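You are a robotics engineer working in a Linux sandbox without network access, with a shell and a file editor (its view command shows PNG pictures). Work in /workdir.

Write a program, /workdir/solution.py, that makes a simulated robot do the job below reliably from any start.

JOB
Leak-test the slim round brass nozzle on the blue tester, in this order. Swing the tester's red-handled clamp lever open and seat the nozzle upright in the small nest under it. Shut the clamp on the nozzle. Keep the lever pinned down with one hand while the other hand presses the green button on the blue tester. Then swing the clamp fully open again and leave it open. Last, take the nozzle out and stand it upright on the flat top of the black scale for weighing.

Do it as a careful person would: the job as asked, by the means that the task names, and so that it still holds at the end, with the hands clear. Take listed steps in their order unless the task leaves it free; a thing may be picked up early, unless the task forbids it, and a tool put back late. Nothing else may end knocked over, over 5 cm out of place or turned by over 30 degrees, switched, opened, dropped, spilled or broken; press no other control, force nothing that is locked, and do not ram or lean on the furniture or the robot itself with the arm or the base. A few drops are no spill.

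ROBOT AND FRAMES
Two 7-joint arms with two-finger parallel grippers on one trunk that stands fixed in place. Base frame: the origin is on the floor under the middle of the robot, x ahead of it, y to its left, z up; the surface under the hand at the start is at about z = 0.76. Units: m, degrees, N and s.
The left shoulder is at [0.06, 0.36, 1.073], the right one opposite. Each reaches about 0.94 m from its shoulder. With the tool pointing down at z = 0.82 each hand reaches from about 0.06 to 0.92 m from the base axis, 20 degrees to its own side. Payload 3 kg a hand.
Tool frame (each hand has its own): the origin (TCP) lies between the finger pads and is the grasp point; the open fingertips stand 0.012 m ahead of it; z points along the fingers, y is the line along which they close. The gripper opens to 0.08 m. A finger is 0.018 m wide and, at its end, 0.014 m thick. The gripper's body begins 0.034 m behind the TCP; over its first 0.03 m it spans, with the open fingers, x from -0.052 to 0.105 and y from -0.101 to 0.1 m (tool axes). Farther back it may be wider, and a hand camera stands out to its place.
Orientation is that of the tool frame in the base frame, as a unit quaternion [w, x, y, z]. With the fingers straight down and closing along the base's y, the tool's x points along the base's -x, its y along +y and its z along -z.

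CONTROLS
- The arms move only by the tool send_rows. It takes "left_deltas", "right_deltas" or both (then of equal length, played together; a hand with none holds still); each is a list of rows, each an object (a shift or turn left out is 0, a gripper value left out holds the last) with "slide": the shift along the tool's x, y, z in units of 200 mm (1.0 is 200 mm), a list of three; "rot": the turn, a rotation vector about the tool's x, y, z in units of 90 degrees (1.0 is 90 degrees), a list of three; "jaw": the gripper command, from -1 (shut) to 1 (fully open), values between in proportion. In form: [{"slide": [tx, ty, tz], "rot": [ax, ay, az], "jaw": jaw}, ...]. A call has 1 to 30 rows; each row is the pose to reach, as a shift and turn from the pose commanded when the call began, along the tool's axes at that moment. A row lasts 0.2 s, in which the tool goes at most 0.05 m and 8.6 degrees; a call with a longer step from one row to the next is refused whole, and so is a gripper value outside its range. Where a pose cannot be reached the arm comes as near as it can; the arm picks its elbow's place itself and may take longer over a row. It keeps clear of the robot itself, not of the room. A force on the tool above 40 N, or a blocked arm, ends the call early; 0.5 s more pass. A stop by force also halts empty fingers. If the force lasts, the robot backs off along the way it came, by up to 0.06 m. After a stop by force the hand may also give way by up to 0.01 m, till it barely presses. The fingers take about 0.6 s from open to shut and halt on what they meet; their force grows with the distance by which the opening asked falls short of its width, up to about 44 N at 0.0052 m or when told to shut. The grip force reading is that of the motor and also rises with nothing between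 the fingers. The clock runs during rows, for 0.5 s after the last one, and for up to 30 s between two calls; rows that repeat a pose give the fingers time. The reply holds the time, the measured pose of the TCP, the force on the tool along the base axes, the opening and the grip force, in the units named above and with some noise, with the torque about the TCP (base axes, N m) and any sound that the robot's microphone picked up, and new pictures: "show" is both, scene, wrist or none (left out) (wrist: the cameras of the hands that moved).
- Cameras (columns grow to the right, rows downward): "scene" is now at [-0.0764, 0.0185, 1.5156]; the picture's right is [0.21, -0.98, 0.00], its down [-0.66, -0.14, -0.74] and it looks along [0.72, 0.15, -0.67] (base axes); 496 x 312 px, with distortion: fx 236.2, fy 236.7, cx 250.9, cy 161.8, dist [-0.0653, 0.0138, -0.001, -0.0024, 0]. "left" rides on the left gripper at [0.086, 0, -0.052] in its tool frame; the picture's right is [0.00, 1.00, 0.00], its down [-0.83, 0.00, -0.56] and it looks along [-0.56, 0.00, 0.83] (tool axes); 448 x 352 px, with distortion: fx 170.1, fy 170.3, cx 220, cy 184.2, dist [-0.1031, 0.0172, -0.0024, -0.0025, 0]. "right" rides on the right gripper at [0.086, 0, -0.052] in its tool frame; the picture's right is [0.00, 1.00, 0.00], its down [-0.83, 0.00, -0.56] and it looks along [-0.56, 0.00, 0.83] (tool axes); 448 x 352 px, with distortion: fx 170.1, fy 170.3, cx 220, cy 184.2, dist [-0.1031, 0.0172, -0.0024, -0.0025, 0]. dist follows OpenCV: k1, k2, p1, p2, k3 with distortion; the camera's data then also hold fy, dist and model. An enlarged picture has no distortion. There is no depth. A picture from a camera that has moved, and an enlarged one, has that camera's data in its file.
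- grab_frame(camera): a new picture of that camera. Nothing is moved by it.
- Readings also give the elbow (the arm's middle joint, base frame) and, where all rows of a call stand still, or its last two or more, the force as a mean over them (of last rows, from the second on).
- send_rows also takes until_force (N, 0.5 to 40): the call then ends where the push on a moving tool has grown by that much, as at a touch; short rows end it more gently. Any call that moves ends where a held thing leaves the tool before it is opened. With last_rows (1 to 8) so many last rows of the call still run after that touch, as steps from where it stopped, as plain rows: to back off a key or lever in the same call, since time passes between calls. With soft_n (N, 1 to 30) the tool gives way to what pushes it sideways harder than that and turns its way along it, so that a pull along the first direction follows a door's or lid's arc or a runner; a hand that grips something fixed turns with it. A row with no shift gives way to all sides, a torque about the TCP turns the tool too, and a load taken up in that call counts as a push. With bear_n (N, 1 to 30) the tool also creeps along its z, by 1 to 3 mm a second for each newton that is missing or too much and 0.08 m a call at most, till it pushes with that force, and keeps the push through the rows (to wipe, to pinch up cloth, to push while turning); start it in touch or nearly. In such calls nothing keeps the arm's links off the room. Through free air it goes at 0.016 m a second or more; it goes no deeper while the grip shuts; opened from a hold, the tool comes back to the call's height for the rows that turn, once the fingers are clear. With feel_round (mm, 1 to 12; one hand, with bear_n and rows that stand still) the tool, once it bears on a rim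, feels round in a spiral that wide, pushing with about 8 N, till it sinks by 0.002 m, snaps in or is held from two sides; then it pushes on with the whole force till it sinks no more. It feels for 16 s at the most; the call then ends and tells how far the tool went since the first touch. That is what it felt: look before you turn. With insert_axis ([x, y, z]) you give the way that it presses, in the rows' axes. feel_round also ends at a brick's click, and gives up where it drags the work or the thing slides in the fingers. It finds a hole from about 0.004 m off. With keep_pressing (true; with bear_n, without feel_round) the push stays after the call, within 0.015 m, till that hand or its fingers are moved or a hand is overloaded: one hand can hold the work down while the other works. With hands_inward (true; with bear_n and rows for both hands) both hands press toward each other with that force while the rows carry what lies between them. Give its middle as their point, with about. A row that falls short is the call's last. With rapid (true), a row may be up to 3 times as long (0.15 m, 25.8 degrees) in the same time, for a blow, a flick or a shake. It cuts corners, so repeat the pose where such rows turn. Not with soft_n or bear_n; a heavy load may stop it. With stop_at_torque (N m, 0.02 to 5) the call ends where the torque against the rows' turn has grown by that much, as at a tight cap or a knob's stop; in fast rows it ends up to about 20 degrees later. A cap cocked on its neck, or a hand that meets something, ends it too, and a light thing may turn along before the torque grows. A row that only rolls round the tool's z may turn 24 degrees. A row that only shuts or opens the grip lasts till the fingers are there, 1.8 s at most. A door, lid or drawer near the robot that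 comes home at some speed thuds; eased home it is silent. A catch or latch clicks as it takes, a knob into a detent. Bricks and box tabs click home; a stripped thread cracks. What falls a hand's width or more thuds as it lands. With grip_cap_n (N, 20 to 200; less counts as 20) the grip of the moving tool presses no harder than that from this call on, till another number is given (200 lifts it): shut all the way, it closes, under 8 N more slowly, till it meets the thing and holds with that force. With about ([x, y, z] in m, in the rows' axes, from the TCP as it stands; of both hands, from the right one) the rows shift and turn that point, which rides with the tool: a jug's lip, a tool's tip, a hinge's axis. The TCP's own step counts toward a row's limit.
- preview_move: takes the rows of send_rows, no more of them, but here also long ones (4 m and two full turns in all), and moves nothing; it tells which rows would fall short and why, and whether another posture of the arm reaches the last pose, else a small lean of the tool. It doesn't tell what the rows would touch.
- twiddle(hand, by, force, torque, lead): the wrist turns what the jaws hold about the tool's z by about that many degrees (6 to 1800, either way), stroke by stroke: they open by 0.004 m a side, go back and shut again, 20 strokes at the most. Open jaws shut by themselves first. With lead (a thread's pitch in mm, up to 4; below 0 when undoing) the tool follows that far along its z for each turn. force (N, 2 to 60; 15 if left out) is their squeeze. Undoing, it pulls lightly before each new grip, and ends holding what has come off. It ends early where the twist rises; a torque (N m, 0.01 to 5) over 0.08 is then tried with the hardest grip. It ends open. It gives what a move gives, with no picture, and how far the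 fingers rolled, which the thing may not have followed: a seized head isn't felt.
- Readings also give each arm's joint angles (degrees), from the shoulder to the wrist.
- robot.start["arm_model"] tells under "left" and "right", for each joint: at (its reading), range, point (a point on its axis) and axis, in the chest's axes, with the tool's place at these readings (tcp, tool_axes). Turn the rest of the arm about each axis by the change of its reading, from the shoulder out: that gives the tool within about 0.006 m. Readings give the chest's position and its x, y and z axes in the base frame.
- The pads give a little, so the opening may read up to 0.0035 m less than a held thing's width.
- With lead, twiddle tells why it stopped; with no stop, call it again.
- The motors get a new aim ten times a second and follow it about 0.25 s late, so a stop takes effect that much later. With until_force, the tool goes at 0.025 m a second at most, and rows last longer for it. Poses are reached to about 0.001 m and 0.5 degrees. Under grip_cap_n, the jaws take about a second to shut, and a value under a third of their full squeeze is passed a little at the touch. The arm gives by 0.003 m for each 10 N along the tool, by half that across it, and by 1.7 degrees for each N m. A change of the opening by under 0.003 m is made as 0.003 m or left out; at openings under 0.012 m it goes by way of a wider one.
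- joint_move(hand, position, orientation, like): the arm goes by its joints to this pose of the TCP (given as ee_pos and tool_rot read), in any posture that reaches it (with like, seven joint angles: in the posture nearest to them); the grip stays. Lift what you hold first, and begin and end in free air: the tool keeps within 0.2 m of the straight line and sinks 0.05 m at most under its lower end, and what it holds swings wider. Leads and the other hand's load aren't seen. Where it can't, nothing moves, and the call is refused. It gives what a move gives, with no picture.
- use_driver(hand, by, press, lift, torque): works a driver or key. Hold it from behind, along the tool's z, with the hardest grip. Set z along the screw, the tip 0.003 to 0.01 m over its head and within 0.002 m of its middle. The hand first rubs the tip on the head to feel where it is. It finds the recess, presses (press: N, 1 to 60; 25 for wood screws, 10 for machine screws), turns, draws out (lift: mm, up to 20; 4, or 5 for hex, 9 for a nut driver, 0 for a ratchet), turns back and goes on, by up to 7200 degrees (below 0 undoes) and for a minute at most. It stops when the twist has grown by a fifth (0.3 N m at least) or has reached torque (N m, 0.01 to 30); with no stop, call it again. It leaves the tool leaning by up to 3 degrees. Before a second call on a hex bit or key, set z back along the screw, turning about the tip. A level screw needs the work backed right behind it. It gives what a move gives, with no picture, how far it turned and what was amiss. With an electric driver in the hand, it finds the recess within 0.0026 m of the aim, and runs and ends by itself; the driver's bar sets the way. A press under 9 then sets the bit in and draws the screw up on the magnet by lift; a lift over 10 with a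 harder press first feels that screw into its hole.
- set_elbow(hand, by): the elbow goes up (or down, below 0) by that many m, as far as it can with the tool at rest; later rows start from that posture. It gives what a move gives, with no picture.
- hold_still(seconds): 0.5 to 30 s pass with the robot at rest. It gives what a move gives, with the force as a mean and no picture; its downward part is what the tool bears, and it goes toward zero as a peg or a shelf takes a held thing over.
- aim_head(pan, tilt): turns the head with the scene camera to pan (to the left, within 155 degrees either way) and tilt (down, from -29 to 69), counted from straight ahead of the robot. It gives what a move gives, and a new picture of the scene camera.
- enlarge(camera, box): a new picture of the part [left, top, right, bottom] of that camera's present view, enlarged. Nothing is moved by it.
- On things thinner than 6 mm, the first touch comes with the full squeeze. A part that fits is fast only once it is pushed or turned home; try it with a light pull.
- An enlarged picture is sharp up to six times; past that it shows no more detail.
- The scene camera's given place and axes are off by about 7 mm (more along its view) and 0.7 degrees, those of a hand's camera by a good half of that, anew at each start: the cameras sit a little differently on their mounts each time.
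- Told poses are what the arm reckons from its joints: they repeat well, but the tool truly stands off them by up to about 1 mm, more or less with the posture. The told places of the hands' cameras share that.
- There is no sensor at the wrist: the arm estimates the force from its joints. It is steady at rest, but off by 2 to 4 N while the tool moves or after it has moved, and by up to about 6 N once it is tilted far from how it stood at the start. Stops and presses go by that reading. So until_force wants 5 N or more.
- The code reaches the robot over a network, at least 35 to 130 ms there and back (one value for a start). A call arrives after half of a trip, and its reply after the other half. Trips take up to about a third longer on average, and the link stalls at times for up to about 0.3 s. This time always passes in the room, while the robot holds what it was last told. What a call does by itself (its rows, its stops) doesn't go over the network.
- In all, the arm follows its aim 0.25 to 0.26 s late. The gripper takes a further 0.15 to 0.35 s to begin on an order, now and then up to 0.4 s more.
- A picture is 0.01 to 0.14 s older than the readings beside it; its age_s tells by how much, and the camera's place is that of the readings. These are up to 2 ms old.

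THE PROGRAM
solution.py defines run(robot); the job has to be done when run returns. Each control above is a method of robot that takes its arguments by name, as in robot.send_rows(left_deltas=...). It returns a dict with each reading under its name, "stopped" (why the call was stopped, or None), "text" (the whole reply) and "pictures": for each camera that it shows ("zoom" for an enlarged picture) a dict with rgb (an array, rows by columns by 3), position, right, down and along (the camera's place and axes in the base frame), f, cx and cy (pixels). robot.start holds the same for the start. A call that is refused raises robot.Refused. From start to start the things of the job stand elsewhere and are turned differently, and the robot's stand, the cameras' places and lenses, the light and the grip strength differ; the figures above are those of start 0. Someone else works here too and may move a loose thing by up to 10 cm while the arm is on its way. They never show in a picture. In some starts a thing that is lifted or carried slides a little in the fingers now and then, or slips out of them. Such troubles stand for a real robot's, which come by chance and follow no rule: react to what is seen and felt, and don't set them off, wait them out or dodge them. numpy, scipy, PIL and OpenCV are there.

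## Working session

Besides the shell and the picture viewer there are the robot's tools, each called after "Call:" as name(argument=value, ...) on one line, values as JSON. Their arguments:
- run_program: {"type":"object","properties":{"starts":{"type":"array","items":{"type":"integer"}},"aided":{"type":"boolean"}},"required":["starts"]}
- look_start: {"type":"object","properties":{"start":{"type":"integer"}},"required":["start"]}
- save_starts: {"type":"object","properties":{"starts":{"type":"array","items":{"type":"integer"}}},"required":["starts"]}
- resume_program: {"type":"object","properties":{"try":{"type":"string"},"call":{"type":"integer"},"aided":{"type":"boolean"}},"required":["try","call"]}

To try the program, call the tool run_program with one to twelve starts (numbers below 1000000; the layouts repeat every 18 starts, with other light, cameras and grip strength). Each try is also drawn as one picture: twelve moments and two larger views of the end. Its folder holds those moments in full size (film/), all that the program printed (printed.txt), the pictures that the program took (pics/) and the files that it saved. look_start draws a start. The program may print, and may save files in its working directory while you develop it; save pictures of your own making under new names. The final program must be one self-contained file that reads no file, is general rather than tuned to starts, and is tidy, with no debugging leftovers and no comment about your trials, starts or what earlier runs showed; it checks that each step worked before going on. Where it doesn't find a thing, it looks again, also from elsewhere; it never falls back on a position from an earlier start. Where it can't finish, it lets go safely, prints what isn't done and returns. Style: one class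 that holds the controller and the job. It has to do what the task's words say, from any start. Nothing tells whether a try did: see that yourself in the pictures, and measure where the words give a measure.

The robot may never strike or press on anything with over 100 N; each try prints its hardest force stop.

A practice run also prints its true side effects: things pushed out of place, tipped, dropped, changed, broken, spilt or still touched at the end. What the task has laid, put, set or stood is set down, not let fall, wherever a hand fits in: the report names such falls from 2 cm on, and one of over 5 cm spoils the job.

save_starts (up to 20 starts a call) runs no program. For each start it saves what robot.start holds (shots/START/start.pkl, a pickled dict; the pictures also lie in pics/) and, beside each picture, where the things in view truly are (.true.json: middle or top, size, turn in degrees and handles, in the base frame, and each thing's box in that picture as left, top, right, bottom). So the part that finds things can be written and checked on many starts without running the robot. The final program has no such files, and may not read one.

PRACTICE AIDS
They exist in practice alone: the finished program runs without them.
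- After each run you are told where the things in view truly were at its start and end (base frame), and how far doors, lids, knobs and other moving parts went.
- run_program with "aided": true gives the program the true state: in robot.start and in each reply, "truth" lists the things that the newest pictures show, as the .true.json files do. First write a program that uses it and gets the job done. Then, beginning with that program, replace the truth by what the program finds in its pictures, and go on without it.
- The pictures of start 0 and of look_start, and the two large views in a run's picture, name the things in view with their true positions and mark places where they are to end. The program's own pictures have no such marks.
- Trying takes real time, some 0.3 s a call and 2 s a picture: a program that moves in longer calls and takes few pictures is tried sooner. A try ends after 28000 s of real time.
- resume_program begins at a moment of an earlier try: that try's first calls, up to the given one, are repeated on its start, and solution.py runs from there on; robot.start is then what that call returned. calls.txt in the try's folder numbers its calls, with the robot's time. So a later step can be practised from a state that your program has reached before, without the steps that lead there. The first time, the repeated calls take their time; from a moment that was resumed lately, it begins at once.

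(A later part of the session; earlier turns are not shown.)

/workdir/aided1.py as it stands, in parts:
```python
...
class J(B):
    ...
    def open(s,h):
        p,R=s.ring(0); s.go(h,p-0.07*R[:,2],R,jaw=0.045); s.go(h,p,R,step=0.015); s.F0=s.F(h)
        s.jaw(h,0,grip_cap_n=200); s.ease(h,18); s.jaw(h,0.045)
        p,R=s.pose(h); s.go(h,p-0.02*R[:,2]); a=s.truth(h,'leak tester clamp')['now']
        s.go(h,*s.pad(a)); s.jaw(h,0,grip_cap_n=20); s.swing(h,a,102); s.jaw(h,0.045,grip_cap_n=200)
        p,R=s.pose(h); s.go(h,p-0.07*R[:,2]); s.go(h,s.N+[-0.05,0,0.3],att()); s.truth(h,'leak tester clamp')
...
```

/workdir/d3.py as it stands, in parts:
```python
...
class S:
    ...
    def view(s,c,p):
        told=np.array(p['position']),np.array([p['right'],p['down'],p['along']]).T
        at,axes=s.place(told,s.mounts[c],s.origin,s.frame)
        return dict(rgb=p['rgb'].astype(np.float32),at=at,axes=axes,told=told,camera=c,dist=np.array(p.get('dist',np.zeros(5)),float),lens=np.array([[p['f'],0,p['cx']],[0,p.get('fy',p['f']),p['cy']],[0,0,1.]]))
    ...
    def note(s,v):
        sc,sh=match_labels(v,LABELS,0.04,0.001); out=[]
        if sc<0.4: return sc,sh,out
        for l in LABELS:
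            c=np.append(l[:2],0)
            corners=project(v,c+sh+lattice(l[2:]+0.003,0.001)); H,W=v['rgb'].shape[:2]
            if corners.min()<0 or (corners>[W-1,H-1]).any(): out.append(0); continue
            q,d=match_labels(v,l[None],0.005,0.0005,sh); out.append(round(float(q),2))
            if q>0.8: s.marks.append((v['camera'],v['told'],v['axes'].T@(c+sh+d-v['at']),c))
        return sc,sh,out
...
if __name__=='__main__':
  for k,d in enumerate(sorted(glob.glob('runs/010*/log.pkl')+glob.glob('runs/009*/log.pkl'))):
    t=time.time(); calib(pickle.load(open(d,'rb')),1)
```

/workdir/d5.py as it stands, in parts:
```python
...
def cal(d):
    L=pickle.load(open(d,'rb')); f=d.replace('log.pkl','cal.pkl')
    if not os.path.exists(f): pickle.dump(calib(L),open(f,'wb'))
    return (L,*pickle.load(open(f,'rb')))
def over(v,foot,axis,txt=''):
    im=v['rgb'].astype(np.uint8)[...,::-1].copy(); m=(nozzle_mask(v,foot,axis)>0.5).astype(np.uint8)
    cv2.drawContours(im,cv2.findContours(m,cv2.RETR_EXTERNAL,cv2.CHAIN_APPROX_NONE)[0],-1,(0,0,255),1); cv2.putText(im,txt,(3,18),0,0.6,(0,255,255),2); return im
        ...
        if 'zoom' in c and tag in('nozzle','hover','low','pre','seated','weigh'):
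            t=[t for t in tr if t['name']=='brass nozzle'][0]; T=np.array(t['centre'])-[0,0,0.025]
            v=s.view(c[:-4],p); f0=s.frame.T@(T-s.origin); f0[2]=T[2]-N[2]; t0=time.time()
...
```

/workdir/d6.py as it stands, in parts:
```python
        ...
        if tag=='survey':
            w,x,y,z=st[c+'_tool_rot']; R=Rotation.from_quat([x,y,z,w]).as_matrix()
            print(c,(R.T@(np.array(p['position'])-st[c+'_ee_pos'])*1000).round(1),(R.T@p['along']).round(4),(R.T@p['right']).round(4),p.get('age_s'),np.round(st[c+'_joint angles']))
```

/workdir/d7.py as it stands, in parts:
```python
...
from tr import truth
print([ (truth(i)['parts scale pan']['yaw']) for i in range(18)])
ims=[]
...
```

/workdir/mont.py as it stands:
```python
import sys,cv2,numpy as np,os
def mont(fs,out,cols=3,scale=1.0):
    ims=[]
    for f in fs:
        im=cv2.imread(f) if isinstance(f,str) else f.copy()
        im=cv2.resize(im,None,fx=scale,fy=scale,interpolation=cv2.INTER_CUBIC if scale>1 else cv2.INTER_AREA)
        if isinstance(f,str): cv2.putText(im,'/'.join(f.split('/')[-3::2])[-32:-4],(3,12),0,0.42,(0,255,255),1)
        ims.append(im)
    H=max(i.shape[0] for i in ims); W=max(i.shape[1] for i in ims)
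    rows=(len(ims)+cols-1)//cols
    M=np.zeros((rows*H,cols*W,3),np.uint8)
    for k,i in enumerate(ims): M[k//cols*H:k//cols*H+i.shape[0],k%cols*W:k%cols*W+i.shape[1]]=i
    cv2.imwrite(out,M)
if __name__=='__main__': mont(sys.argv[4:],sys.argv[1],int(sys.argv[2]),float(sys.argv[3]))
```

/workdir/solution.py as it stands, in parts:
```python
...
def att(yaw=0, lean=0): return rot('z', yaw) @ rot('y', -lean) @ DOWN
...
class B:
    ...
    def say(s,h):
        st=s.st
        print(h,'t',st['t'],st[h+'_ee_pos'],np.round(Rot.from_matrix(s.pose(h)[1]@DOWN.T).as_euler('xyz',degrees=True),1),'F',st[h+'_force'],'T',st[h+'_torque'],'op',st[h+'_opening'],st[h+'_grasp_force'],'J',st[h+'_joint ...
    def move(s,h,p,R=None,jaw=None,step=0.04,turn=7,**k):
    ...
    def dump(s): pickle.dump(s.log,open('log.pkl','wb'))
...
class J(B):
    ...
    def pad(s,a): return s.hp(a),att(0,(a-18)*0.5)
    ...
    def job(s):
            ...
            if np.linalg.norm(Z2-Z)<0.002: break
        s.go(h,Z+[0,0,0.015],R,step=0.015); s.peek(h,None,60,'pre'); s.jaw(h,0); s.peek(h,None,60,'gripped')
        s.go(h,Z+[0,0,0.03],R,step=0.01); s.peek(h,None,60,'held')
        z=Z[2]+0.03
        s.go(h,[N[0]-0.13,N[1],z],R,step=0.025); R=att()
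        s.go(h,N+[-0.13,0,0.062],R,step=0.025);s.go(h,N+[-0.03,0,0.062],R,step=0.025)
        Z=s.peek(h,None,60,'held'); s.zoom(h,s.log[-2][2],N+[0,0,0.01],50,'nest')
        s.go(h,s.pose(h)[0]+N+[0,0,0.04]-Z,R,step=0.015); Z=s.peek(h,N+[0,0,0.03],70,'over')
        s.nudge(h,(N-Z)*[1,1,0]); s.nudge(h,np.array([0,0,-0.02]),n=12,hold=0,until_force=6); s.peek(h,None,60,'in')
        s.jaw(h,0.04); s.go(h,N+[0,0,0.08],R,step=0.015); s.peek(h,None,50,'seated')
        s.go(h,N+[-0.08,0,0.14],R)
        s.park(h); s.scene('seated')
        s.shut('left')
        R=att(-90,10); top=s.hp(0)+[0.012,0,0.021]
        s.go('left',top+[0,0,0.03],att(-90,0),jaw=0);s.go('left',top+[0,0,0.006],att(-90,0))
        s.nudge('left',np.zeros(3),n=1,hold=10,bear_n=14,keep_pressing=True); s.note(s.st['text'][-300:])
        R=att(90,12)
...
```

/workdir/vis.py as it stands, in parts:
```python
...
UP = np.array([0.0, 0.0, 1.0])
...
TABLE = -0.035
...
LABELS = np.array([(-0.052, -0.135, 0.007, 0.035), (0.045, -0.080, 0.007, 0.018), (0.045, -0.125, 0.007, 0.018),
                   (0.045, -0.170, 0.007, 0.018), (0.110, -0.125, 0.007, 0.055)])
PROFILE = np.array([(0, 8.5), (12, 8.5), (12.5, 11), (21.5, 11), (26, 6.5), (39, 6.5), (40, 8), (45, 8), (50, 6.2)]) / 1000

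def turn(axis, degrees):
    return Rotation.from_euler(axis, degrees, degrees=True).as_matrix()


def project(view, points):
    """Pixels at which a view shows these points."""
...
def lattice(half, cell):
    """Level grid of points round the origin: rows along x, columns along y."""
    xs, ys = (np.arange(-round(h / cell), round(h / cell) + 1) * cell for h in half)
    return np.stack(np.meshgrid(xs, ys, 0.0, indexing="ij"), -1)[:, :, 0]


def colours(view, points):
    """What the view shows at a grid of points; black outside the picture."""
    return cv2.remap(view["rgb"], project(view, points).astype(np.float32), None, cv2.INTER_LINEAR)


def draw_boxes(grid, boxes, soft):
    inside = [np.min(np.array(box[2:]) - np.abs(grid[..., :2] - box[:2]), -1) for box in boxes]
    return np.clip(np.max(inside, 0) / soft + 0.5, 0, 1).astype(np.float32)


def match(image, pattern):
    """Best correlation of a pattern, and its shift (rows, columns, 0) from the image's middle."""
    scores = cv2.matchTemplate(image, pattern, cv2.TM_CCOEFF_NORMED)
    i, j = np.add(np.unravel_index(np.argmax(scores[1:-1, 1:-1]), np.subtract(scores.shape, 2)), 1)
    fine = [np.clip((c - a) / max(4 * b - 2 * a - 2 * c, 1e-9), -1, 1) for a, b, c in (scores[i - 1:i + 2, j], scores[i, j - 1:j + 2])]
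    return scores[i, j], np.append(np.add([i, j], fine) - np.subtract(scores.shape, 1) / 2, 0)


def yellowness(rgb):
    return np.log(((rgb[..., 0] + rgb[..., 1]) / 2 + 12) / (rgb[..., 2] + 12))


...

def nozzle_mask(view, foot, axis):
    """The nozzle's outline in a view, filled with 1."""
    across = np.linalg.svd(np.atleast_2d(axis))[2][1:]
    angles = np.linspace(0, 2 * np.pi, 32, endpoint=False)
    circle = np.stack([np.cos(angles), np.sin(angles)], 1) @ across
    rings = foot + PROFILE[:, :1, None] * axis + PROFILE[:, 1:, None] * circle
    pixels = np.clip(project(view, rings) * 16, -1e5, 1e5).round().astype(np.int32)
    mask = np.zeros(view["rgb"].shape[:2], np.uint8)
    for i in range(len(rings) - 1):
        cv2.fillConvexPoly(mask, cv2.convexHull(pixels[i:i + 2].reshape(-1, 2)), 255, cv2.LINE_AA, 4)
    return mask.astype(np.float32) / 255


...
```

View /workdir/pics/a.png

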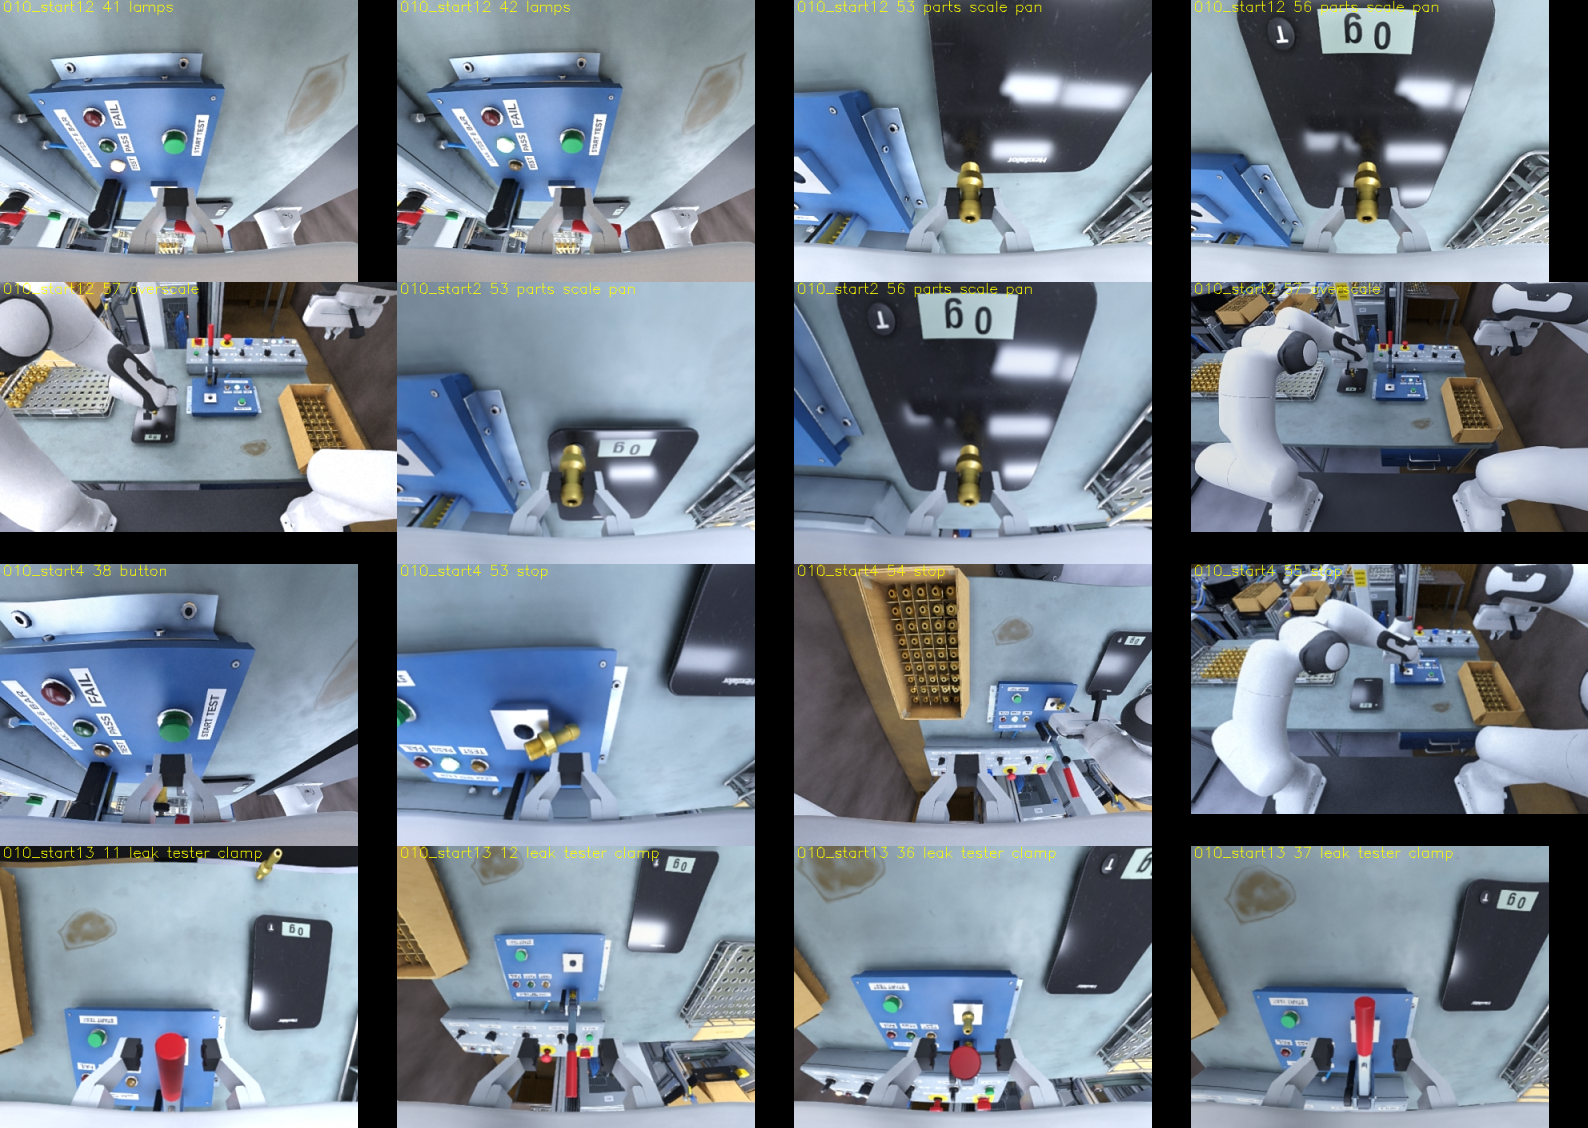

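```bash
cd /workdir && python - <<'E'
s=open('vis.py').read()
s=s[:s.index('def nozzle_mask')]
s=s.replace("PROFILE = ","PIVOT = np.array([0.1, 0, 0.072])\nHANDLE = np.array([(0, 10.5), (87, 10.5)]) / 1000\nSCALE_HALF = np.array([0.11, 0.085])\nSCALE_TOP = -0.017\nNEST_TOP = 0.012\nNOZZLE = ")
s+='''def outline(view, profile, foot, axis):
    """A turned part (rows of height and radius) as the view would show it: 1 inside, 0 outside."""
    angles = np.linspace(0, 2 * np.pi, 32, endpoint=False)
    circle = np.stack([np.cos(angles), np.sin(angles)], 1) @ np.linalg.svd([axis])[2][1:]
    rings = foot + profile[:, :1, None] * axis + profile[:, 1:, None] * circle
    pixels = np.clip(project(view, rings) * 16, -1e5, 1e5).round().astype(np.int32)
    mask = np.zeros(view["rgb"].shape[:2], np.float32)
    for i in range(len(rings) - 1):
        cv2.fillConvexPoly(mask, cv2.convexHull(pixels[i:i + 2].reshape(-1, 2)), 1.0, cv2.LINE_8, 4)
    return mask


def nozzle_mask(v, f, a): return outline(v, NOZZLE, f, a)


def fit_nozzle(views, pose_of, count, blurs=(0.004, 0.001)):
    """Fit pose_of(x) -> (foot, axis), x in m, to the brass outline in the views. Gives likeness, foot and axis."""
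    brass = [np.clip(yellowness(view["rgb"]) / 0.6, 0, 1) for view in views]
    x = np.zeros(count)
    scales = [view["lens"][0, 0] / np.linalg.norm(pose_of(x)[0] - view["at"]) for view in views]

    def masks(x):
        return [outline(view, NOZZLE, *pose_of(x)) for view in views]

    for blur in blurs:
        edges = [b - cv2.GaussianBlur(b, (0, 0), blur * s + 1) for b, s in zip(brass, scales)]
        simplex = np.vstack([x, x + np.eye(count) * blur])
        x = minimize(lambda y: -sum(map(np.vdot, masks(y), edges)), x, method="Nelder-Mead",
                     options=dict(initial_simplex=simplex, xatol=blur / 20, fatol=np.inf)).x
    likeness = []
    for mask, seen, scale in zip(masks(x), brass, scales):
        near = cv2.GaussianBlur(mask, (0, 0), 0.002 * scale + 1) > 0.01
        likeness.append(cv2.matchTemplate(seen[near], mask[near], cv2.TM_CCOEFF_NORMED).item() if near.any() else 0)
    return np.mean(likeness), *pose_of(x)


def lever_angle(view):
    """How far the red handle is swung open, in degrees; None where it isn't seen."""
    red = (view["rgb"][..., 0] > 1.5 * view["rgb"][..., 1] + 15) & (view["rgb"][..., 2] > 0.8 * view["rgb"][..., 1])
    angles = np.arange(-4, 108, 0.5)
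    masks = [outline(view, HANDLE, PIVOT + turn("y", a) @ [-0.12, 0, 0], turn("y", a + 8) @ [-1, 0, 0]) > 0 for a in angles]
    best = np.argmax([2 * red[mask].sum() - mask.sum() for mask in masks])
    return angles[best], red[masks[best]].mean()


def scale_box(view):
    """Likeness, middle and turn of the dark rounded rectangle that is most like the scale."""
    cell, middle = 0.003, np.array([-0.05, 0.1, SCALE_TOP])
    seen = colours(view, lattice((0.42, 0.6), cell) + middle).max(-1)
    dark = np.clip((0.9 - cv2.erode(seen, np.ones((2, 2))) / np.percentile(seen[seen > 0], 70)) / 0.35, 0, 1)
    dark[seen == 0] = 0.5
    best = (0, middle, 0)
    for yaw in range(-90, 90, 6):
        grid = lattice((0.16, 0.16), cell) @ turn("z", yaw)
        pattern = draw_boxes(grid, [(0, 0, *SCALE_HALF)], cell)
        rim = pattern - cv2.GaussianBlur(pattern, (0, 0), 0.012 / cell)
        scores = cv2.matchTemplate(dark, rim, cv2.TM_CCORR) / np.vdot(rim, pattern)
        at = np.unravel_index(np.argmax(scores), scores.shape)
        if scores[at] > best[0]:
            best = scores[at], middle + np.append(at - np.subtract(scores.shape, 1) / 2, 0) * cell, yaw
    return best


def nest_hole(view):
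    cell = 0.00025
    seen = colours(view, lattice((0.02, 0.02), cell) + NEST_TOP * UP)[..., 1]
    pattern = np.clip((np.linalg.norm(lattice((0.014, 0.014), cell), axis=-1) - 0.01) / 0.0005 + 0.5, 0, 1)
    score, shift = match(seen, pattern.astype(np.float32))
    return score, shift * cell


def brass_spots(view, carton, count=5):
    """Directions in which the view shows small yellow things on the bench, the clearest first."""
    cell = 0.003
    grid = lattice((0.36, 0.5), cell) + [-0.12, 0.02, -0.01]
    yellow = np.clip(yellowness(colours(view, grid)), 0, 1)
    spots = cv2.GaussianBlur(cv2.morphologyEx(yellow, cv2.MORPH_TOPHAT, np.ones((15, 15))), (0, 0), 0.008 / cell)
    spots[grid[..., 1] < carton] = 0
    for _ in range(count):
        best = grid[np.unravel_index(np.argmax(spots), spots.shape)]
        yield best, spots.max()
        spots[np.linalg.norm(grid - best, axis=-1) < 0.04] = 0


def carton_side(view):
    grid = lattice((0.14, 0.22), 0.003) + [-0.15, -0.4, TABLE]
    covered = np.mean(yellowness(colours(view, grid)) > 0.3, 0) > 0.5
    return grid[0, covered, 1].max(initial=-1.0)
'''
open('vis.py','w').write(s)
s=open('d3.py').read()
s=s.replace("        for l in LABELS:","        got=[]\n        for l in LABELS:").replace("s.marks.append(","got.append(").replace("        return sc,sh,out\n    def solve","        if len(got)>=4: s.marks+=got\n        return sc,sh,out\n    def solve")
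open('d3.py','w').write(s)
E
rm runs/*/cal.pkl; python d3.py; python d5.py
cat > d8.py <<'E'
from d5 import *
for k,d in enumerate(sorted(glob.glob('runs/010*/log.pkl')+glob.glob('runs/009*/log.pkl'))):
    L,s,N=cal(d); lev=[];sca=[];held=[]
    for i,(tag,c,p,tr,st) in enumerate(L):
        T={t['name']:t for t in tr}; v=s.view(c.replace('zoom',''),p)
        if tag=='leak tester clamp' or (tag in('first','opened','shut') and 'zoom' in c):
            a,q=lever_angle(v); lev.append(f"{c[0]}{T['leak tester clamp']['now']:.0f}:{a-T['leak tester clamp']['now']:+.1f}/{q:.1f}")
        if tag=='parts scale pan' or (tag in('first','end') and c=='scene'):
            q,m,yaw=scale_box(v); sca.append(f"{c[0]}{q:.2f}{((m+N+[.018,0,0]-T['parts scale pan']['top'])[:2]*1000).round()}{yaw}")
        if tag in('first','end') and c=='scene':
            z=np.array(T['brass nozzle']['centre'])-N; sca.append(' '.join(f"{q:.2f}{'*'*bool(np.linalg.norm((b-z)[:2])<0.03)}" for b,q in brass_spots(v,carton_side(v),3))+f' c{carton_side(v):.3f}')
    print(d); print(' ',' '.join(lev)); print(' ',' | '.join(sca))
E
python d8.py
```

```text
   final [ 0.3 -0.  -0.7] 0.04 0.19 44
   final [ 0.8 -0.4  1. ] -0.05 0.21 39
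   final [1.1 0.1 1.3] -0.35 0.23 39
   final [-0.5  0.   0.8] -0.03 0.15 39
   final [ 0.3 -0.9  2.1] -0.44 0.28 39
   final [-0.3  0.1 -0.5] -0.22 0.3 40
   final [-0.8 -0.2  0.3] 0.02 0.22 40
   final [ 0.7 -0.1 -2. ] 0.18 0.21 40
   final [-1.3 -0.2 -0.5] 0.23 0.21 40
runs/009_start17/log.pkl
  s-0:-0.5/0.8 l18:-0.1/0.7 l99:+3.1/0.9 s99:+4.1/0.9 l18:+0.2/0.8 l0:-0.8/0.8 s0:-0.8/0.8 l18:-0.3/0.7 l99:+1.6/0.9 s99:+4.1/0.9
  s0.51[-22.   2.]0 | 0.39 0.35 0.31* c-0.322
runs/010_start12/log.pkl
  s-0:+2.5/0.8 l18:+0.3/0.8 l100:+7.5/0.9 s100:+0.5/0.9 l19:+0.2/0.8 l0:-0.8/0.8 s0:+2.2/0.9 l18:+0.1/0.7 l100:+0.5/0.8 s100:+0.5/0.9
  s0.42[ 2. -1.]0 | 0.45 0.44 0.42 c-0.319 | l0.34[2. 2.]0 | l0.52[2. 2.]0 | s0.43[ 2. -1.]0 | 0.49 0.36* 0.22 c-0.319
runs/010_start13/log.pkl
  s-0:+2.0/0.8 l18:-0.3/0.7 l100:+7.0/0.9 s100:+0.5/0.9 l18:+0.0/0.8 l0:-0.8/0.8 s0:+1.7/0.8 l18:-0.5/0.7 l100:+7.5/0.9 s100:+0.0/0.9
  s0.60[1. 2.]0 | 0.29* 0.27 0.14 c-0.319 | l0.28[181. -82.]0 | l0.57[-2.  2.]0 | s0.60[1. 2.]0 | 0.34* 0.12 0.11 c-0.319
runs/010_start14/log.pkl
  s-0:+2.0/0.9 l18:+0.5/0.8 l100:+3.5/0.9 s100:+1.5/0.9 l18:-0.1/0.8 l0:-0.8/0.8 s0:+2.2/0.9 l18:-0.1/0.8 l100:-0.5/0.9 s100:+1.5/0.9
  s0.39[ 1. -1.]0 | 0.53 0.43 0.41* c-0.316 | l0.37[127.   2.]0 | l0.53[7. 2.]0 | s0.39[ 1. -1.]0 | 0.49* 0.39 0.20 c-0.316
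runs/010_start2/log.pkl
  s-0:+1.5/0.9 l18:+1.9/0.7 l100:+6.0/0.8 s100:-1.5/0.9 l18:+0.5/0.8 l0:-0.8/0.8 s0:+1.2/0.9 l17:+1.9/0.7 l100:+1.0/0.8 s100:+0.0/0.9
  s0.42[ 2. -1.]0 | 0.34 0.33* 0.30 c-0.319 | l0.55[-16.   2.]0 | l0.43[2. 5.]0 | s0.42[ 2. -1.]0 | 0.31* 0.22 0.16 c-0.319
runs/010_start4/log.pkl
  s-0:+1.0/0.8 l18:-0.2/0.8 l100:+1.0/0.9 s100:-0.5/0.8 l18:-0.3/0.8 l0:-1.3/0.8 s0:+1.7/0.8 l18:-0.8/0.7 l100:+1.0/0.9 s100:+0.0/0.8
  s0.49[ 2. -1.]0 | 0.29 0.27* 0.23 c-0.325
runs/010_start5/log.pkl
  s-0:+2.5/0.8 l17:+0.7/0.7 l100:+7.5/0.9 s100:+1.5/0.9 l19:+0.2/0.8 l0:-0.3/0.8 s0:+2.2/0.8 l18:+0.7/0.7 l100:+7.0/0.9 s100:+1.5/0.9
  s0.42[ 3. -1.]0 | 0.37* 0.36 0.34 c-0.322 | l0.40[108.  -4.]-6 | l0.51[3. 2.]0 | s0.43[ 3. -1.]0 | 0.42 0.30* 0.28 c-0.322
runs/010_start7/log.pkl
  s-0:+2.0/0.8 l17:-0.4/0.8 l100:+1.5/0.8 s100:-1.0/0.9 l18:-0.2/0.8 l0:-0.8/0.8 s0:+2.2/0.8 l18:-0.7/0.8 l100:+7.0/0.9 s100:-1.0/0.9
  s0.45[-16.  -1.]0 | 0.36* 0.29 0.26 c-0.319 | l0.54[ 2. -1.]0 | l0.47[11.  2.]0 | s0.45[-16.  -1.]0 | 0.33* 0.24 0.14 c-0.319
runs/010_start9/log.pkl
  s-0:-0.5/0.8 l18:+0.3/0.7 l100:+4.0/0.8 s100:+1.5/0.9 l18:+0.3/0.8 l0:-0.3/0.8 s0:-0.3/0.8 l17:+0.2/0.8 l100:+5.0/0.9 s100:+2.0/0.9
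  s0.47[-8.  2.]0 | 0.42* 0.38 0.19 c-0.322 | l0.53[4. 2.]0 | l0.54[4. 2.]0 | s0.47[-5.  2.]0 | 0.44* 0.32 0.18 c-0.322Traceback (most recent call last):
  File "/workdir/d5.py", line 19, in <module>
    sc,f,a=fit_nozzle(v,lambda x:(f0+[x[0]/1000+.003,x[1]/1000-.002,0],UP),2)
           ~~~~~~~~~~^^^^^^^^^^^^^^^^^^^^^^^^^^^^^^^^^^^^^^^^^^^^^^^^^^^^^^^^
  File "/workdir/vis.py", line 109, in fit_nozzle
    brass = [np.clip(yellowness(view["rgb"]) / 0.6, 0, 1) for view in views]
                                ~~~~^^^^^^^
TypeError: string indices must be integers, not 'str'
```

```bash
cd /workdir && sed -i 's/fit_nozzle(v,lambda x:(f0+\[x\[0\]\/1000+.003,x\[1\]\/1000-.002,0\],UP),2)/fit_nozzle([v],lambda x:(f0+[x[0]+.003,x[1]-.002,0],UP),2)/' d5.py && python d5.py && cat > d9.py <<'E'
from d5 import *
H=[];ims=[]
for k,d in enumerate(sorted(glob.glob('runs/010*/log.pkl')+glob.glob('runs/009*/log.pkl'))):
    L,s,N=cal(d); out=[]
    v=s.view('scene',L[0][2]); print(d,[(b[:2].round(2).tolist(),round(float(q),2)) for b,q in brass_spots(v,carton_side(v),5)])
    for i,(tag,c,p,tr,st) in enumerate(L):
        T={t['name']:t for t in tr}; h=c.replace('zoom',''); v=s.view(h,p)
        if tag in('gripped','held','over','in') and 'zoom' in c:
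            w,x,y,z=st[h+'_tool_rot']; R=s.frame.T@Rotation.from_quat([x,y,z,w]).as_matrix(); tb=np.array(p['position'])-s.frame@R@[0.0863,0,-0.0518]; tcp=s.frame.T@(tb-s.origin)
            def pose(x):
                a=R@turn('y',x[3]*2000)@[0,0,-1]; return tcp+R@(x[:3]+[0,0,0.015])-0.025*a,a
            q,f,a=fit_nozzle([v],pose,4); tc=R.T@s.frame.T@(T['brass nozzle']['centre']-tb)
            e=(R.T@(f+0.025*a-tcp)-tc)*1000; tilt=np.degrees((R.T@a)[0]); H.append([*e,tilt,q]); out.append(f"{tag[0]}{((R.T@(f-tcp))*1000).round(1)}{tilt:.0f}/{q:.2f}")
            if tag in('held','over') and k in(2,7): ims.append(over(v,f,a,tag))
    print('   ',' '.join(out).replace('  ',' '))
H=np.array(H); print(H.mean(0).round(2),H.std(0).round(2)); mont(ims,'pics/a.png',5,0.7)
E
python d9.py
```

```text
nozzlescene 9 mean [ 0.72 -0.25  0.86  0.02] sd [1.49 0.76 0.03 0.  ] max [2.7 1.6] minscore 0.8
hover 9 mean [ 0.75 -0.46  0.89  0.04] sd [1.16 0.67 0.05 0.  ] max [2.1 1.5] minscore 0.79
low 9 mean [ 0.86 -0.49  0.89  0.08] sd [0.99 0.58 0.03 0.  ] max [2.3 1.6] minscore 0.82
pre 9 mean [ 1.21 -0.68  0.87  0.09] sd [1.1  1.06 0.09 0.  ] max [2.8 3. ] minscore 0.73
seated 18 mean [0.26 0.55 0.84 0.07] sd [0.79 0.58 0.02 0.  ] max [1.4 1.7] minscore 0.79
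seatedscene 9 mean [-2.81  0.67  0.71  0.01] sd [1.05 1.28 0.07 0.  ] max [4.3 3.2] minscore 0.61
weigh 7 mean [0.78 0.59 0.89 0.06] sd [0.93 0.42 0.03 0.  ] max [2.1 1.2] minscore 0.84
runs/009_start17/log.pkl [([0.01, -0.01], 0.39), ([0.05, -0.01], 0.35), ([-0.22, 0.01], 0.31), ([-0.48, -0.18], 0.21), ([-0.48, -0.04], 0.2)]
    g[-2.6 0.2 42.8]-2/0.95 h[-3.2 0.4 42.9]-2/0.95 h[-3.9 0.5 43. ]-2/0.87 o[-3.  0.3 43.2]-3/0.86 i[ 1.8 0.3 42.3]-8/0.79 h[-3.  0.4 43.3]-3/0.86
runs/010_start12/log.pkl [([-0.01, -0.01], 0.45), ([-0.32, -0.32], 0.44), ([0.04, -0.01], 0.42), ([-0.3, -0.04], 0.36), ([-0.24, -0.18], 0.11)]
    g[-2.3 1.4 39.8]-1/0.92 h[-3.5 1.5 40.6]-2/0.90 h[-3.5 1.6 40. ]0/0.85 o[-2.1 1.4 40.3]-2/0.81 i[ 7.9 1.5 38.3]-14/0.81 h[-2.2 1.3 41. ]-2/0.86 h[-1.7 1.5 40.6]-1/0.93
runs/010_start13/log.pkl [([-0.33, 0.16], 0.29), ([0.02, 0.0], 0.27), ([0.07, 0.0], 0.14), ([-0.32, -0.32], 0.12), ([-0.02, 0.0], 0.09)]
    g[-2.5 0.8 39.7]-3/0.91 h[-3.4 0.8 39.9]-1/0.91 h[-3.9 0.8 40.2]-1/0.85 o[-2.9 0.8 40.4]-3/0.83 i[ 3.1 0.9 39.5]-11/0.82 h[-3.9 0.4 40.2]-1/0.86 h[-3.6 0.6 40.3]-3/0.96
runs/010_start14/log.pkl [([0.0, -0.01], 0.53), ([0.04, -0.01], 0.43), ([-0.17, -0.01], 0.41), ([-0.42, -0.31], 0.2), ([-0.32, -0.32], 0.15)]
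    g[-2.3 0.7 40.4]-1/0.94 h[-3.1 0.7 40.5]-0/0.94 h[-4.1 0.5 41.3]-1/0.87 o[-3.7 1.2 42.1]-4/0.86 i[10.9 0.5 37.4]-19/0.83 h[-1.6 0.5 40.9]-1/0.87 h[-1.9 0.8 40.5]-0/0.94
runs/010_start2/log.pkl [([0.01, 0.0], 0.34), ([-0.32, 0.02], 0.33), ([0.05, 0.0], 0.3), ([-0.47, -0.07], 0.22), ([-0.47, -0.22], 0.17)]
    g[-1.8 -0. 39.4]-4/0.88 h[-2.3 -0.3 38.7]-2/0.90 h[-2.7 -0.4 38.9]-1/0.86 o[-1.4 -0.2 39.5]-4/0.83 i[ 3.6 -0.3 38.2]-9/0.79 h[-2.2 2.1 38.8]-2/0.85 h[-1.8 2.2 38.4]-2/0.93
runs/010_start4/log.pkl [([0.02, -0.01], 0.29), ([-0.21, -0.22], 0.27), ([0.06, -0.01], 0.23), ([-0.48, -0.25], 0.18), ([-0.48, -0.18], 0.14)]
    g[-2.2 2. 39.9]-2/0.71 h[-2.6 1.9 39.7]-1/0.71 h[-4.4 1.7 41.9]-2/0.85 o[-3.3 1.9 41.4]-2/0.83 i[ 8.2 2. 38.8]-17/0.82 h[ 2.6 -1.3 53. ]-21/0.54
runs/010_start5/log.pkl [([-0.24, -0.15], 0.37), ([0.03, -0.01], 0.36), ([-0.32, -0.32], 0.34), ([-0.02, -0.01], 0.32), ([0.07, 0.0], 0.1)]
    g[-0.7 1. 39.2]-1/0.94 h[-1.3 1.2 39.9]-2/0.94 h[-2.4 1.4 39.7]-0/0.88 o[-1.3 1.3 39.9]-3/0.86 i[ 1.8 1.3 39.4]-6/0.79 h[-2.1 1.2 38.9]-0/0.86 h[-1.7 1.3 38.8]-1/0.95
runs/010_start7/log.pkl [([-0.31, -0.23], 0.36), ([0.0, 0.0], 0.29), ([0.04, 0.0], 0.26), ([-0.31, -0.32], 0.15), ([-0.42, -0.32], 0.09)]
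    g[-1.4 0.7 43.2]-1/0.74 h[-1.9 0.5 42.9]-1/0.74 h[-2.8 0.6 44.5]-2/0.85 o[-1.9 0.5 44.8]-4/0.84 i[ 7.2 0.6 42.6]-14/0.80 h[-3.4 0.6 44.9]-2/0.84 h[-3.5 0.9 44.4]-1/0.93
runs/010_start9/log.pkl [([-0.22, -0.18], 0.42), ([0.02, -0.01], 0.38), ([-0.02, -0.02], 0.19), ([-0.28, -0.31], 0.19), ([0.06, -0.01], 0.18)]
    g[-0.4 -0.3 39.2]-1/0.79 h[-0.4 -0.3 39.2]-1/0.74 h[-1.7 -0. 40.6]-1/0.87 o[-1.5 -0.2 40.6]-2/0.86 i[ 9.8 -0.1 38.3]-15/0.83 h[-2.2 -0.1 40.5]-1/0.87 h[-1.7 0.1 40.5]-1/0.94
[-2.46  0.62  0.8  -3.62  0.85] [2.09 0.71 1.78 4.79 0.07]
```

View /workdir/pics/a.png

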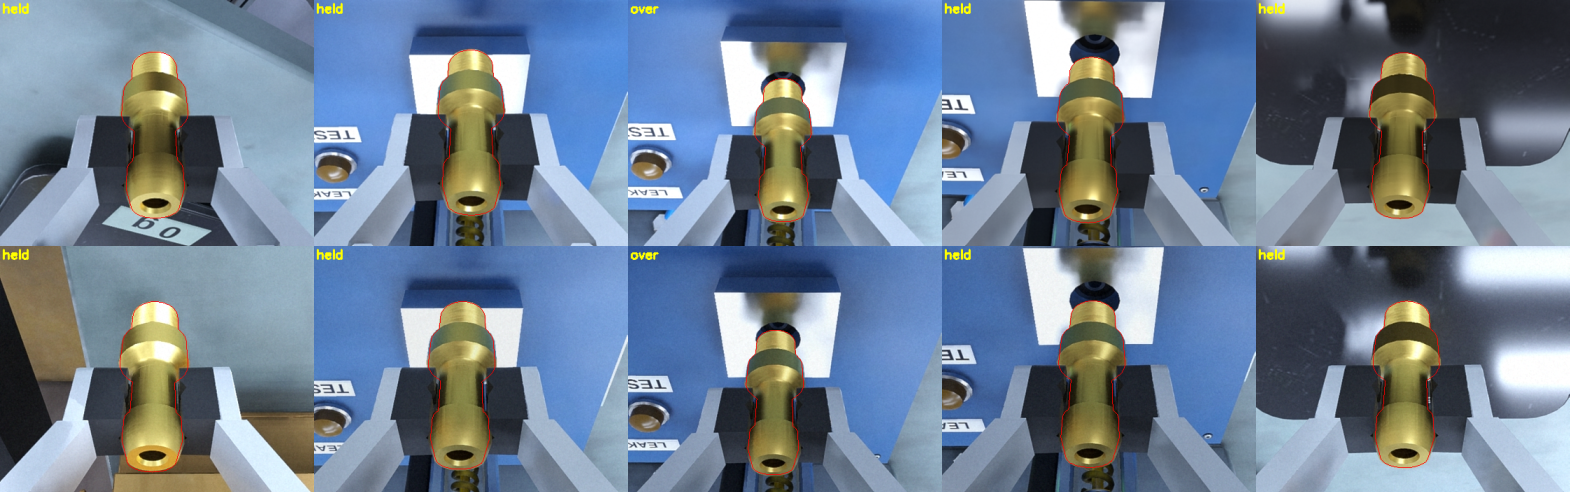

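```bash
cd /workdir && cat > final.py <<'E'
"""Leak-test the brass nozzle on the blue tester, then stand it on the scale.

Places are in the tester's frame: the origin is the floor of the nest, x points to the tester's back, y to its left
and z up. The tester's white labels give that frame and also how the three cameras sit on their mounts.
A pose is (x, y, z, yaw, lean): at yaw 0 the fingers close along y, and a positive lean points them forward.
"""
import itertools

import cv2
import numpy as np
from scipy.optimize import least_squares, minimize
from scipy.spatial.transform import Rotation

UP = np.array([0.0, 0.0, 1.0])
SIDES = {"left": 1, "right": -1}
TABLE_HEIGHT = 0.76

# The tester. Rectangles are (x, y, half length in x, half length in y); boxes add their top and their turn.
TABLE = -0.035
NEST_TOP = 0.012
PLATE = (0.03, -0.065, 0.10, 0.14, 0.0, 0)
FIXTURES = [PLATE,
            (0.0, 0.0, 0.025, 0.025, NEST_TOP, 0),    # nest block
            (-0.02, -0.135, 0.017, 0.017, 0.017, 0),  # start button
            (0.072, -0.125, 0.012, 0.057, 0.015, 0),  # lamps
            (0.31, -0.19, 0.11, 0.30, 0.12, 0)]       # control box behind the tester
LABELS = np.array([(-0.052, -0.135, 0.007, 0.035), (0.045, -0.080, 0.007, 0.018), (0.045, -0.125, 0.007, 0.018),
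                   (0.045, -0.170, 0.007, 0.018), (0.110, -0.125, 0.007, 0.055)])
LAMPS = np.array([(0.072, -0.080, 0.007), (0.072, -0.125, 0.007), (0.072, -0.170, 0.007)])
BUTTON = np.array([-0.02, -0.135, 0.017])
PIVOT = np.array([0.1, 0.0, 0.072])
FREE_ANGLE = 18     # from here up the lever is clear of its over-centre spring
OPEN_ANGLE = 100
SURVEY = {"right": [(-0.01, -0.10, 0.24, 100, 5), (0.0, -0.14, 0.16, 80, 25), (-0.01, -0.10, 0.14, 30, 0),
                    (-0.01, -0.10, 0.15, -30, 0)],
          "left": [(-0.07, -0.06, 0.24, -100, 5), (-0.06, -0.085, 0.17, -80, 28), (-0.07, -0.06, 0.14, -30, 0),
                   (-0.07, -0.06, 0.15, 30, 0)]}
STAND_SPOT = np.array([-0.048, -0.062, 0.0])    # a leaning hand's camera hangs over the plate's edge here
LAY_SPOT = np.array([-0.2, -0.04, TABLE])

# Turned parts, as rows of (height, radius).
HANDLE = np.array([(0, 10.5), (87, 10.5)]) / 1000
NOZZLE = np.array([(0, 8.0), (1, 8.3), (12, 8.3), (12.5, 10.8), (21.5, 10.8), (26, 6.3), (39, 6.3), (39.5, 7.8),
                   (44, 7.8), (50, 6.2)]) / 1000
GRIP_HEIGHT = 0.04
SCALE_HALF = (0.11, 0.085)
SCALE_TOP = -0.017


# ---------------------------------------------------------------- geometry

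def turn(axes, degrees):
    return Rotation.from_euler(axes, degrees, degrees=True).as_matrix()


def attitude(pose):
    """The tool's axes at a pose, or at each of an array of poses."""
    return turn("ZY", np.asarray(pose)[..., 3:] * [1, -1] + [0, 180])


def shifted(pose, shift):
    return pose + np.append(shift, [0, 0])


def backed(pose, distance):
    """The pose drawn back along the fingers."""
    return shifted(pose, -distance * attitude(pose)[:, 2])


def spaced(stops, step):
    """Poses at even steps along the line through the stops; 2 degrees count as 1 cm."""
    stops = np.array(stops, float)
    way = np.append(0, np.cumsum(np.linalg.norm(np.diff(stops, axis=0) / [1, 1, 1, 200, 200], axis=1)))
    marks = np.linspace(0, way[-1], int(way[-1] / step) + 2)
    return np.stack([np.interp(marks, way, column) for column in stops.T], 1)


def lattice(half, cell):
    """A level grid of points round the origin, rows along x and columns along y."""
    xs, ys = (np.arange(-round(h / cell), round(h / cell) + 1) * cell for h in half)
    return np.stack(np.meshgrid(xs, ys, 0.0, indexing="ij"), -1)[:, :, 0]


def hand_points(opening):
    """Points that span the fingers and the gripper's body, in the tool frame."""
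    fingers = [(x, side * (opening / 2 + out), z) for x in (-0.009, 0.009) for side in (-1, 1)
               for out, z in ((0, 0.012), (0.014, 0.012), (0.025, -0.02))]
    body = itertools.product(np.linspace(-0.052, 0.105, 6), np.linspace(-0.1, 0.1, 8), np.linspace(-0.034, -0.19, 5))
    return np.array([*fingers, *body])


def rings(profile, foot, axis):
    """Points on a turned part, a ring for each row of its profile."""
    angles = np.linspace(0, 2 * np.pi, 32, endpoint=False)
    circle = np.stack([np.cos(angles), np.sin(angles)], 1) @ np.linalg.svd([axis])[2][1:]
    return foot + profile[:, :1, None] * axis + profile[:, 1:, None] * circle


def handle_point(angle):
    return PIVOT + turn("y", angle) @ [-0.192, 0, 0.010]


def pinch_pose(angle):
    """The lever's handle between the finger pads."""
    return np.array([*handle_point(angle), 0, (angle - FREE_ANGLE) / 2])


def ring_pose(angle):
    """The fingers closed round the lever's handle, which holds whatever the grip's strength."""
    return backed(np.array([*handle_point(angle), 0, -angle - 9]), -0.02)


# ---------------------------------------------------------------- pictures

def project(view, points):
    """The pixels at which a view shows these points."""
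    local = (points - view["at"]) @ view["axes"]
    x, y = np.moveaxis(local[..., :2] / np.maximum(local[..., 2:], 1e-4), -1, 0)
    k1, k2, p1, p2, k3 = view["dist"]
    r2 = np.minimum(x * x + y * y, 4.0)
    gain = 1 + r2 * (k1 + r2 * (k2 + r2 * k3)) + 2 * np.clip(p1 * y + p2 * x, -0.05, 0.05)
    return np.stack([x * gain + p2 * r2, y * gain + p1 * r2, np.ones_like(x)], -1) @ view["lens"][:2].T


def at_height(start, direction, z):
    return start + direction * (z - start[2]) / direction[2]


def colours(view, grid):
    """What a view shows at a grid of points; black outside the picture."""
    return cv2.remap(view["rgb"], project(view, grid).astype(np.float32), None, cv2.INTER_LINEAR)


def yellowness(rgb):
    """Above 0 for brass and card, below 0 for blue."""
    return np.log((rgb[..., :2].min(-1) + 12) / (rgb[..., 2] + 12))


def draw_rectangles(grid, rectangles, soft):
    inside = [np.min(np.array(r[2:]) - np.abs(grid[..., :2] - r[:2]), -1) for r in rectangles]
    return np.clip(np.max(inside, 0) / soft + 0.5, 0, 1).astype(np.float32)


def outline(view, profile, foot, axis):
    """A turned part as the view would show it: 1 inside, 0 outside."""
    pixels = np.clip(project(view, rings(profile, foot, axis)) * 16, -1e5, 1e5).round().astype(np.int32)
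    mask = np.zeros(view["rgb"].shape[:2], np.float32)
    for lower, upper in zip(pixels, pixels[1:]):
        cv2.fillConvexPoly(mask, cv2.convexHull(np.vstack([lower, upper])), 1.0, cv2.LINE_8, 4)
    return mask


def match(image, pattern):
    """The best correlation with a pattern, and its shift (rows, columns, 0) from the image's middle."""
    scores = cv2.matchTemplate(image, pattern, cv2.TM_CCOEFF_NORMED)
    j, i = np.add(cv2.minMaxLoc(scores[1:-1, 1:-1])[3], 1)
    fine = [(c - a) / max(4 * b - 2 * a - 2 * c, 1e-9) for a, b, c in (scores[i - 1:i + 2, j], scores[i, j - 1:j + 2])]
    return scores[i, j], np.append(np.clip(fine, -1, 1) + [i, j] - np.subtract(scores.shape, 1) / 2, 0)


def peaks(grid, values, apart, count):
    """The grid's points with the highest values, kept apart from each other."""
    for _ in range(count):
        best = grid[np.unravel_index(np.argmax(values), values.shape)]
        values = values * (np.linalg.norm(grid - best, axis=-1) > apart)
        yield best


def match_labels(view, labels, slack, cell, origin=0.0, yaw=0.0):
    """The likeness of white labels that lie within slack of their places, and the origin that they give."""
    low, high = np.min(labels[:, :2] - labels[:, 2:], 0), np.max(labels[:, :2] + labels[:, 2:], 0)
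    middle, half = np.append((low + high) / 2, 0), (high - low) / 2 + 8 * cell
    red = colours(view, origin + (lattice(half + slack, cell) + middle) @ turn("z", yaw).T)[..., 0]
    unlettered = cv2.morphologyEx(red, cv2.MORPH_CLOSE, np.ones((2 * round(0.0015 / cell) + 1,) * 2))
    likeness, shift = match(unlettered, draw_rectangles(lattice(half, cell) + middle, labels, 0.002))
    return likeness, origin + turn("z", yaw) @ shift * cell


def label_rays(view):
    """Pairs of a label's place and the direction in which the camera sees it; none if too few are clear."""
    origin = match_labels(view, LABELS, 0.04, 0.001)[1]
    pairs = []
    for label in LABELS:
        place = np.append(label[:2], 0)
        likeness, shift = match_labels(view, label[None], 0.005, 0.0005, origin)
        if likeness > 0.8 and colours(view, place + shift + lattice(label[2:] + 0.003, 0.001)).any(-1).all():
            pairs.append((place, (place + shift - view["at"]) @ view["axes"]))
    return pairs if len(pairs) >= 4 else []


def lever_angle(view):
    """How far the red handle is swung open; None where it isn't seen."""
    r, g, b = np.moveaxis(view["rgb"], -1, 0)
    red = (r > 1.5 * g + 15) & (b > 0.8 * g)
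    fits = []
    for angle in np.arange(-4, 108, 0.5):
        mask = outline(view, HANDLE, PIVOT + turn("y", angle) @ [-0.12, 0, 0], turn("y", angle + 8) @ [-1, 0, 0])
        fits.append((2 * mask[red].sum() - mask.sum(), angle))
    score, angle = max(fits)
    return angle if score > 0 else None


def nest_hole(view):
    """The middle of the nest's hole, from the front half of its rim; None where it isn't seen."""
    cell, front = 0.00025, np.array([-0.008, 0, 0])
    red = colours(view, lattice((0.011, 0.019), cell) + front + NEST_TOP * UP)[..., 0]
    pattern = np.clip((np.linalg.norm(lattice((0.006, 0.014), cell) + front, axis=-1) - 0.01) / 0.0005 + 0.5, 0, 1)
    likeness, shift = match(np.minimum(red, 0.6 * red.max()), pattern.astype(np.float32))
    return shift * cell if likeness > 0.7 else None


def scale_box(view):
    """The box of the black scale, from its dark rim; None where it isn't seen."""
    cell = 0.003
    grid = lattice((0.42, 0.6), cell) + [-0.05, 0.1, SCALE_TOP]
    light = colours(view, grid).max(-1)
    dark = np.where(light > 0, np.clip((0.9 - light / np.percentile(light[light > 0], 70)) / 0.35, 0, 1), 0.5)
    fits = []
    for yaw in range(-90, 90, 6):
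        shape = draw_rectangles(lattice((0.16, 0.16), cell) @ turn("z", yaw), [(0, 0, *SCALE_HALF)], cell)
        rim = shape - cv2.GaussianBlur(shape, (0, 0), 0.012 / cell)
        _, score, _, (j, i) = cv2.minMaxLoc(cv2.filter2D(dark, -1, rim / np.vdot(rim, shape)))
        fits.append((score, (*grid[i, j, :2], *SCALE_HALF, SCALE_TOP, yaw)))
    score, box = max(fits)
    return box if score > 0.3 else None


def carton_side(view):
    """The y up to which the carton takes up the bench right of the tester."""
    grid = lattice((0.14, 0.22), 0.003) + [-0.15, -0.4, TABLE]
    covered = np.mean(yellowness(colours(view, grid)) > 0.2, 0) > 0.5
    return grid[0, covered, 1].max(initial=-0.62)


def brass_spots(view, carton):
    """Places in line with small yellow things on the bench, the clearest first."""
    cell = 0.003
    grid = lattice((0.32, 0.5), cell) + [-0.08, 0.02, -0.01]
    small = cv2.morphologyEx(np.clip(yellowness(colours(view, grid)), 0, 1), cv2.MORPH_TOPHAT, np.ones((15, 15)))
    return peaks(grid, cv2.GaussianBlur(small, (0, 0), 0.008 / cell) * (grid[..., 1] > carton), 0.04, 5)


def fit_nozzle(views, place_of, start, blurs=(0.004, 0.001)):
    """Fit place_of(x) -> (foot, axis), x in m, to the brass outline in the views. Gives likeness, foot and axis."""
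    x = np.array(start, float)
    brass = [np.clip(yellowness(view["rgb"]) / 0.55, 0, 1) for view in views]
    scales = [view["lens"][0, 0] / np.linalg.norm(place_of(x)[0] - view["at"]) for view in views]

    def masks(y):
        return [outline(view, NOZZLE, *place_of(y)) for view in views]

    for blur in blurs:
        edges = [seen - cv2.GaussianBlur(seen, (0, 0), blur * scale + 1) for seen, scale in zip(brass, scales)]
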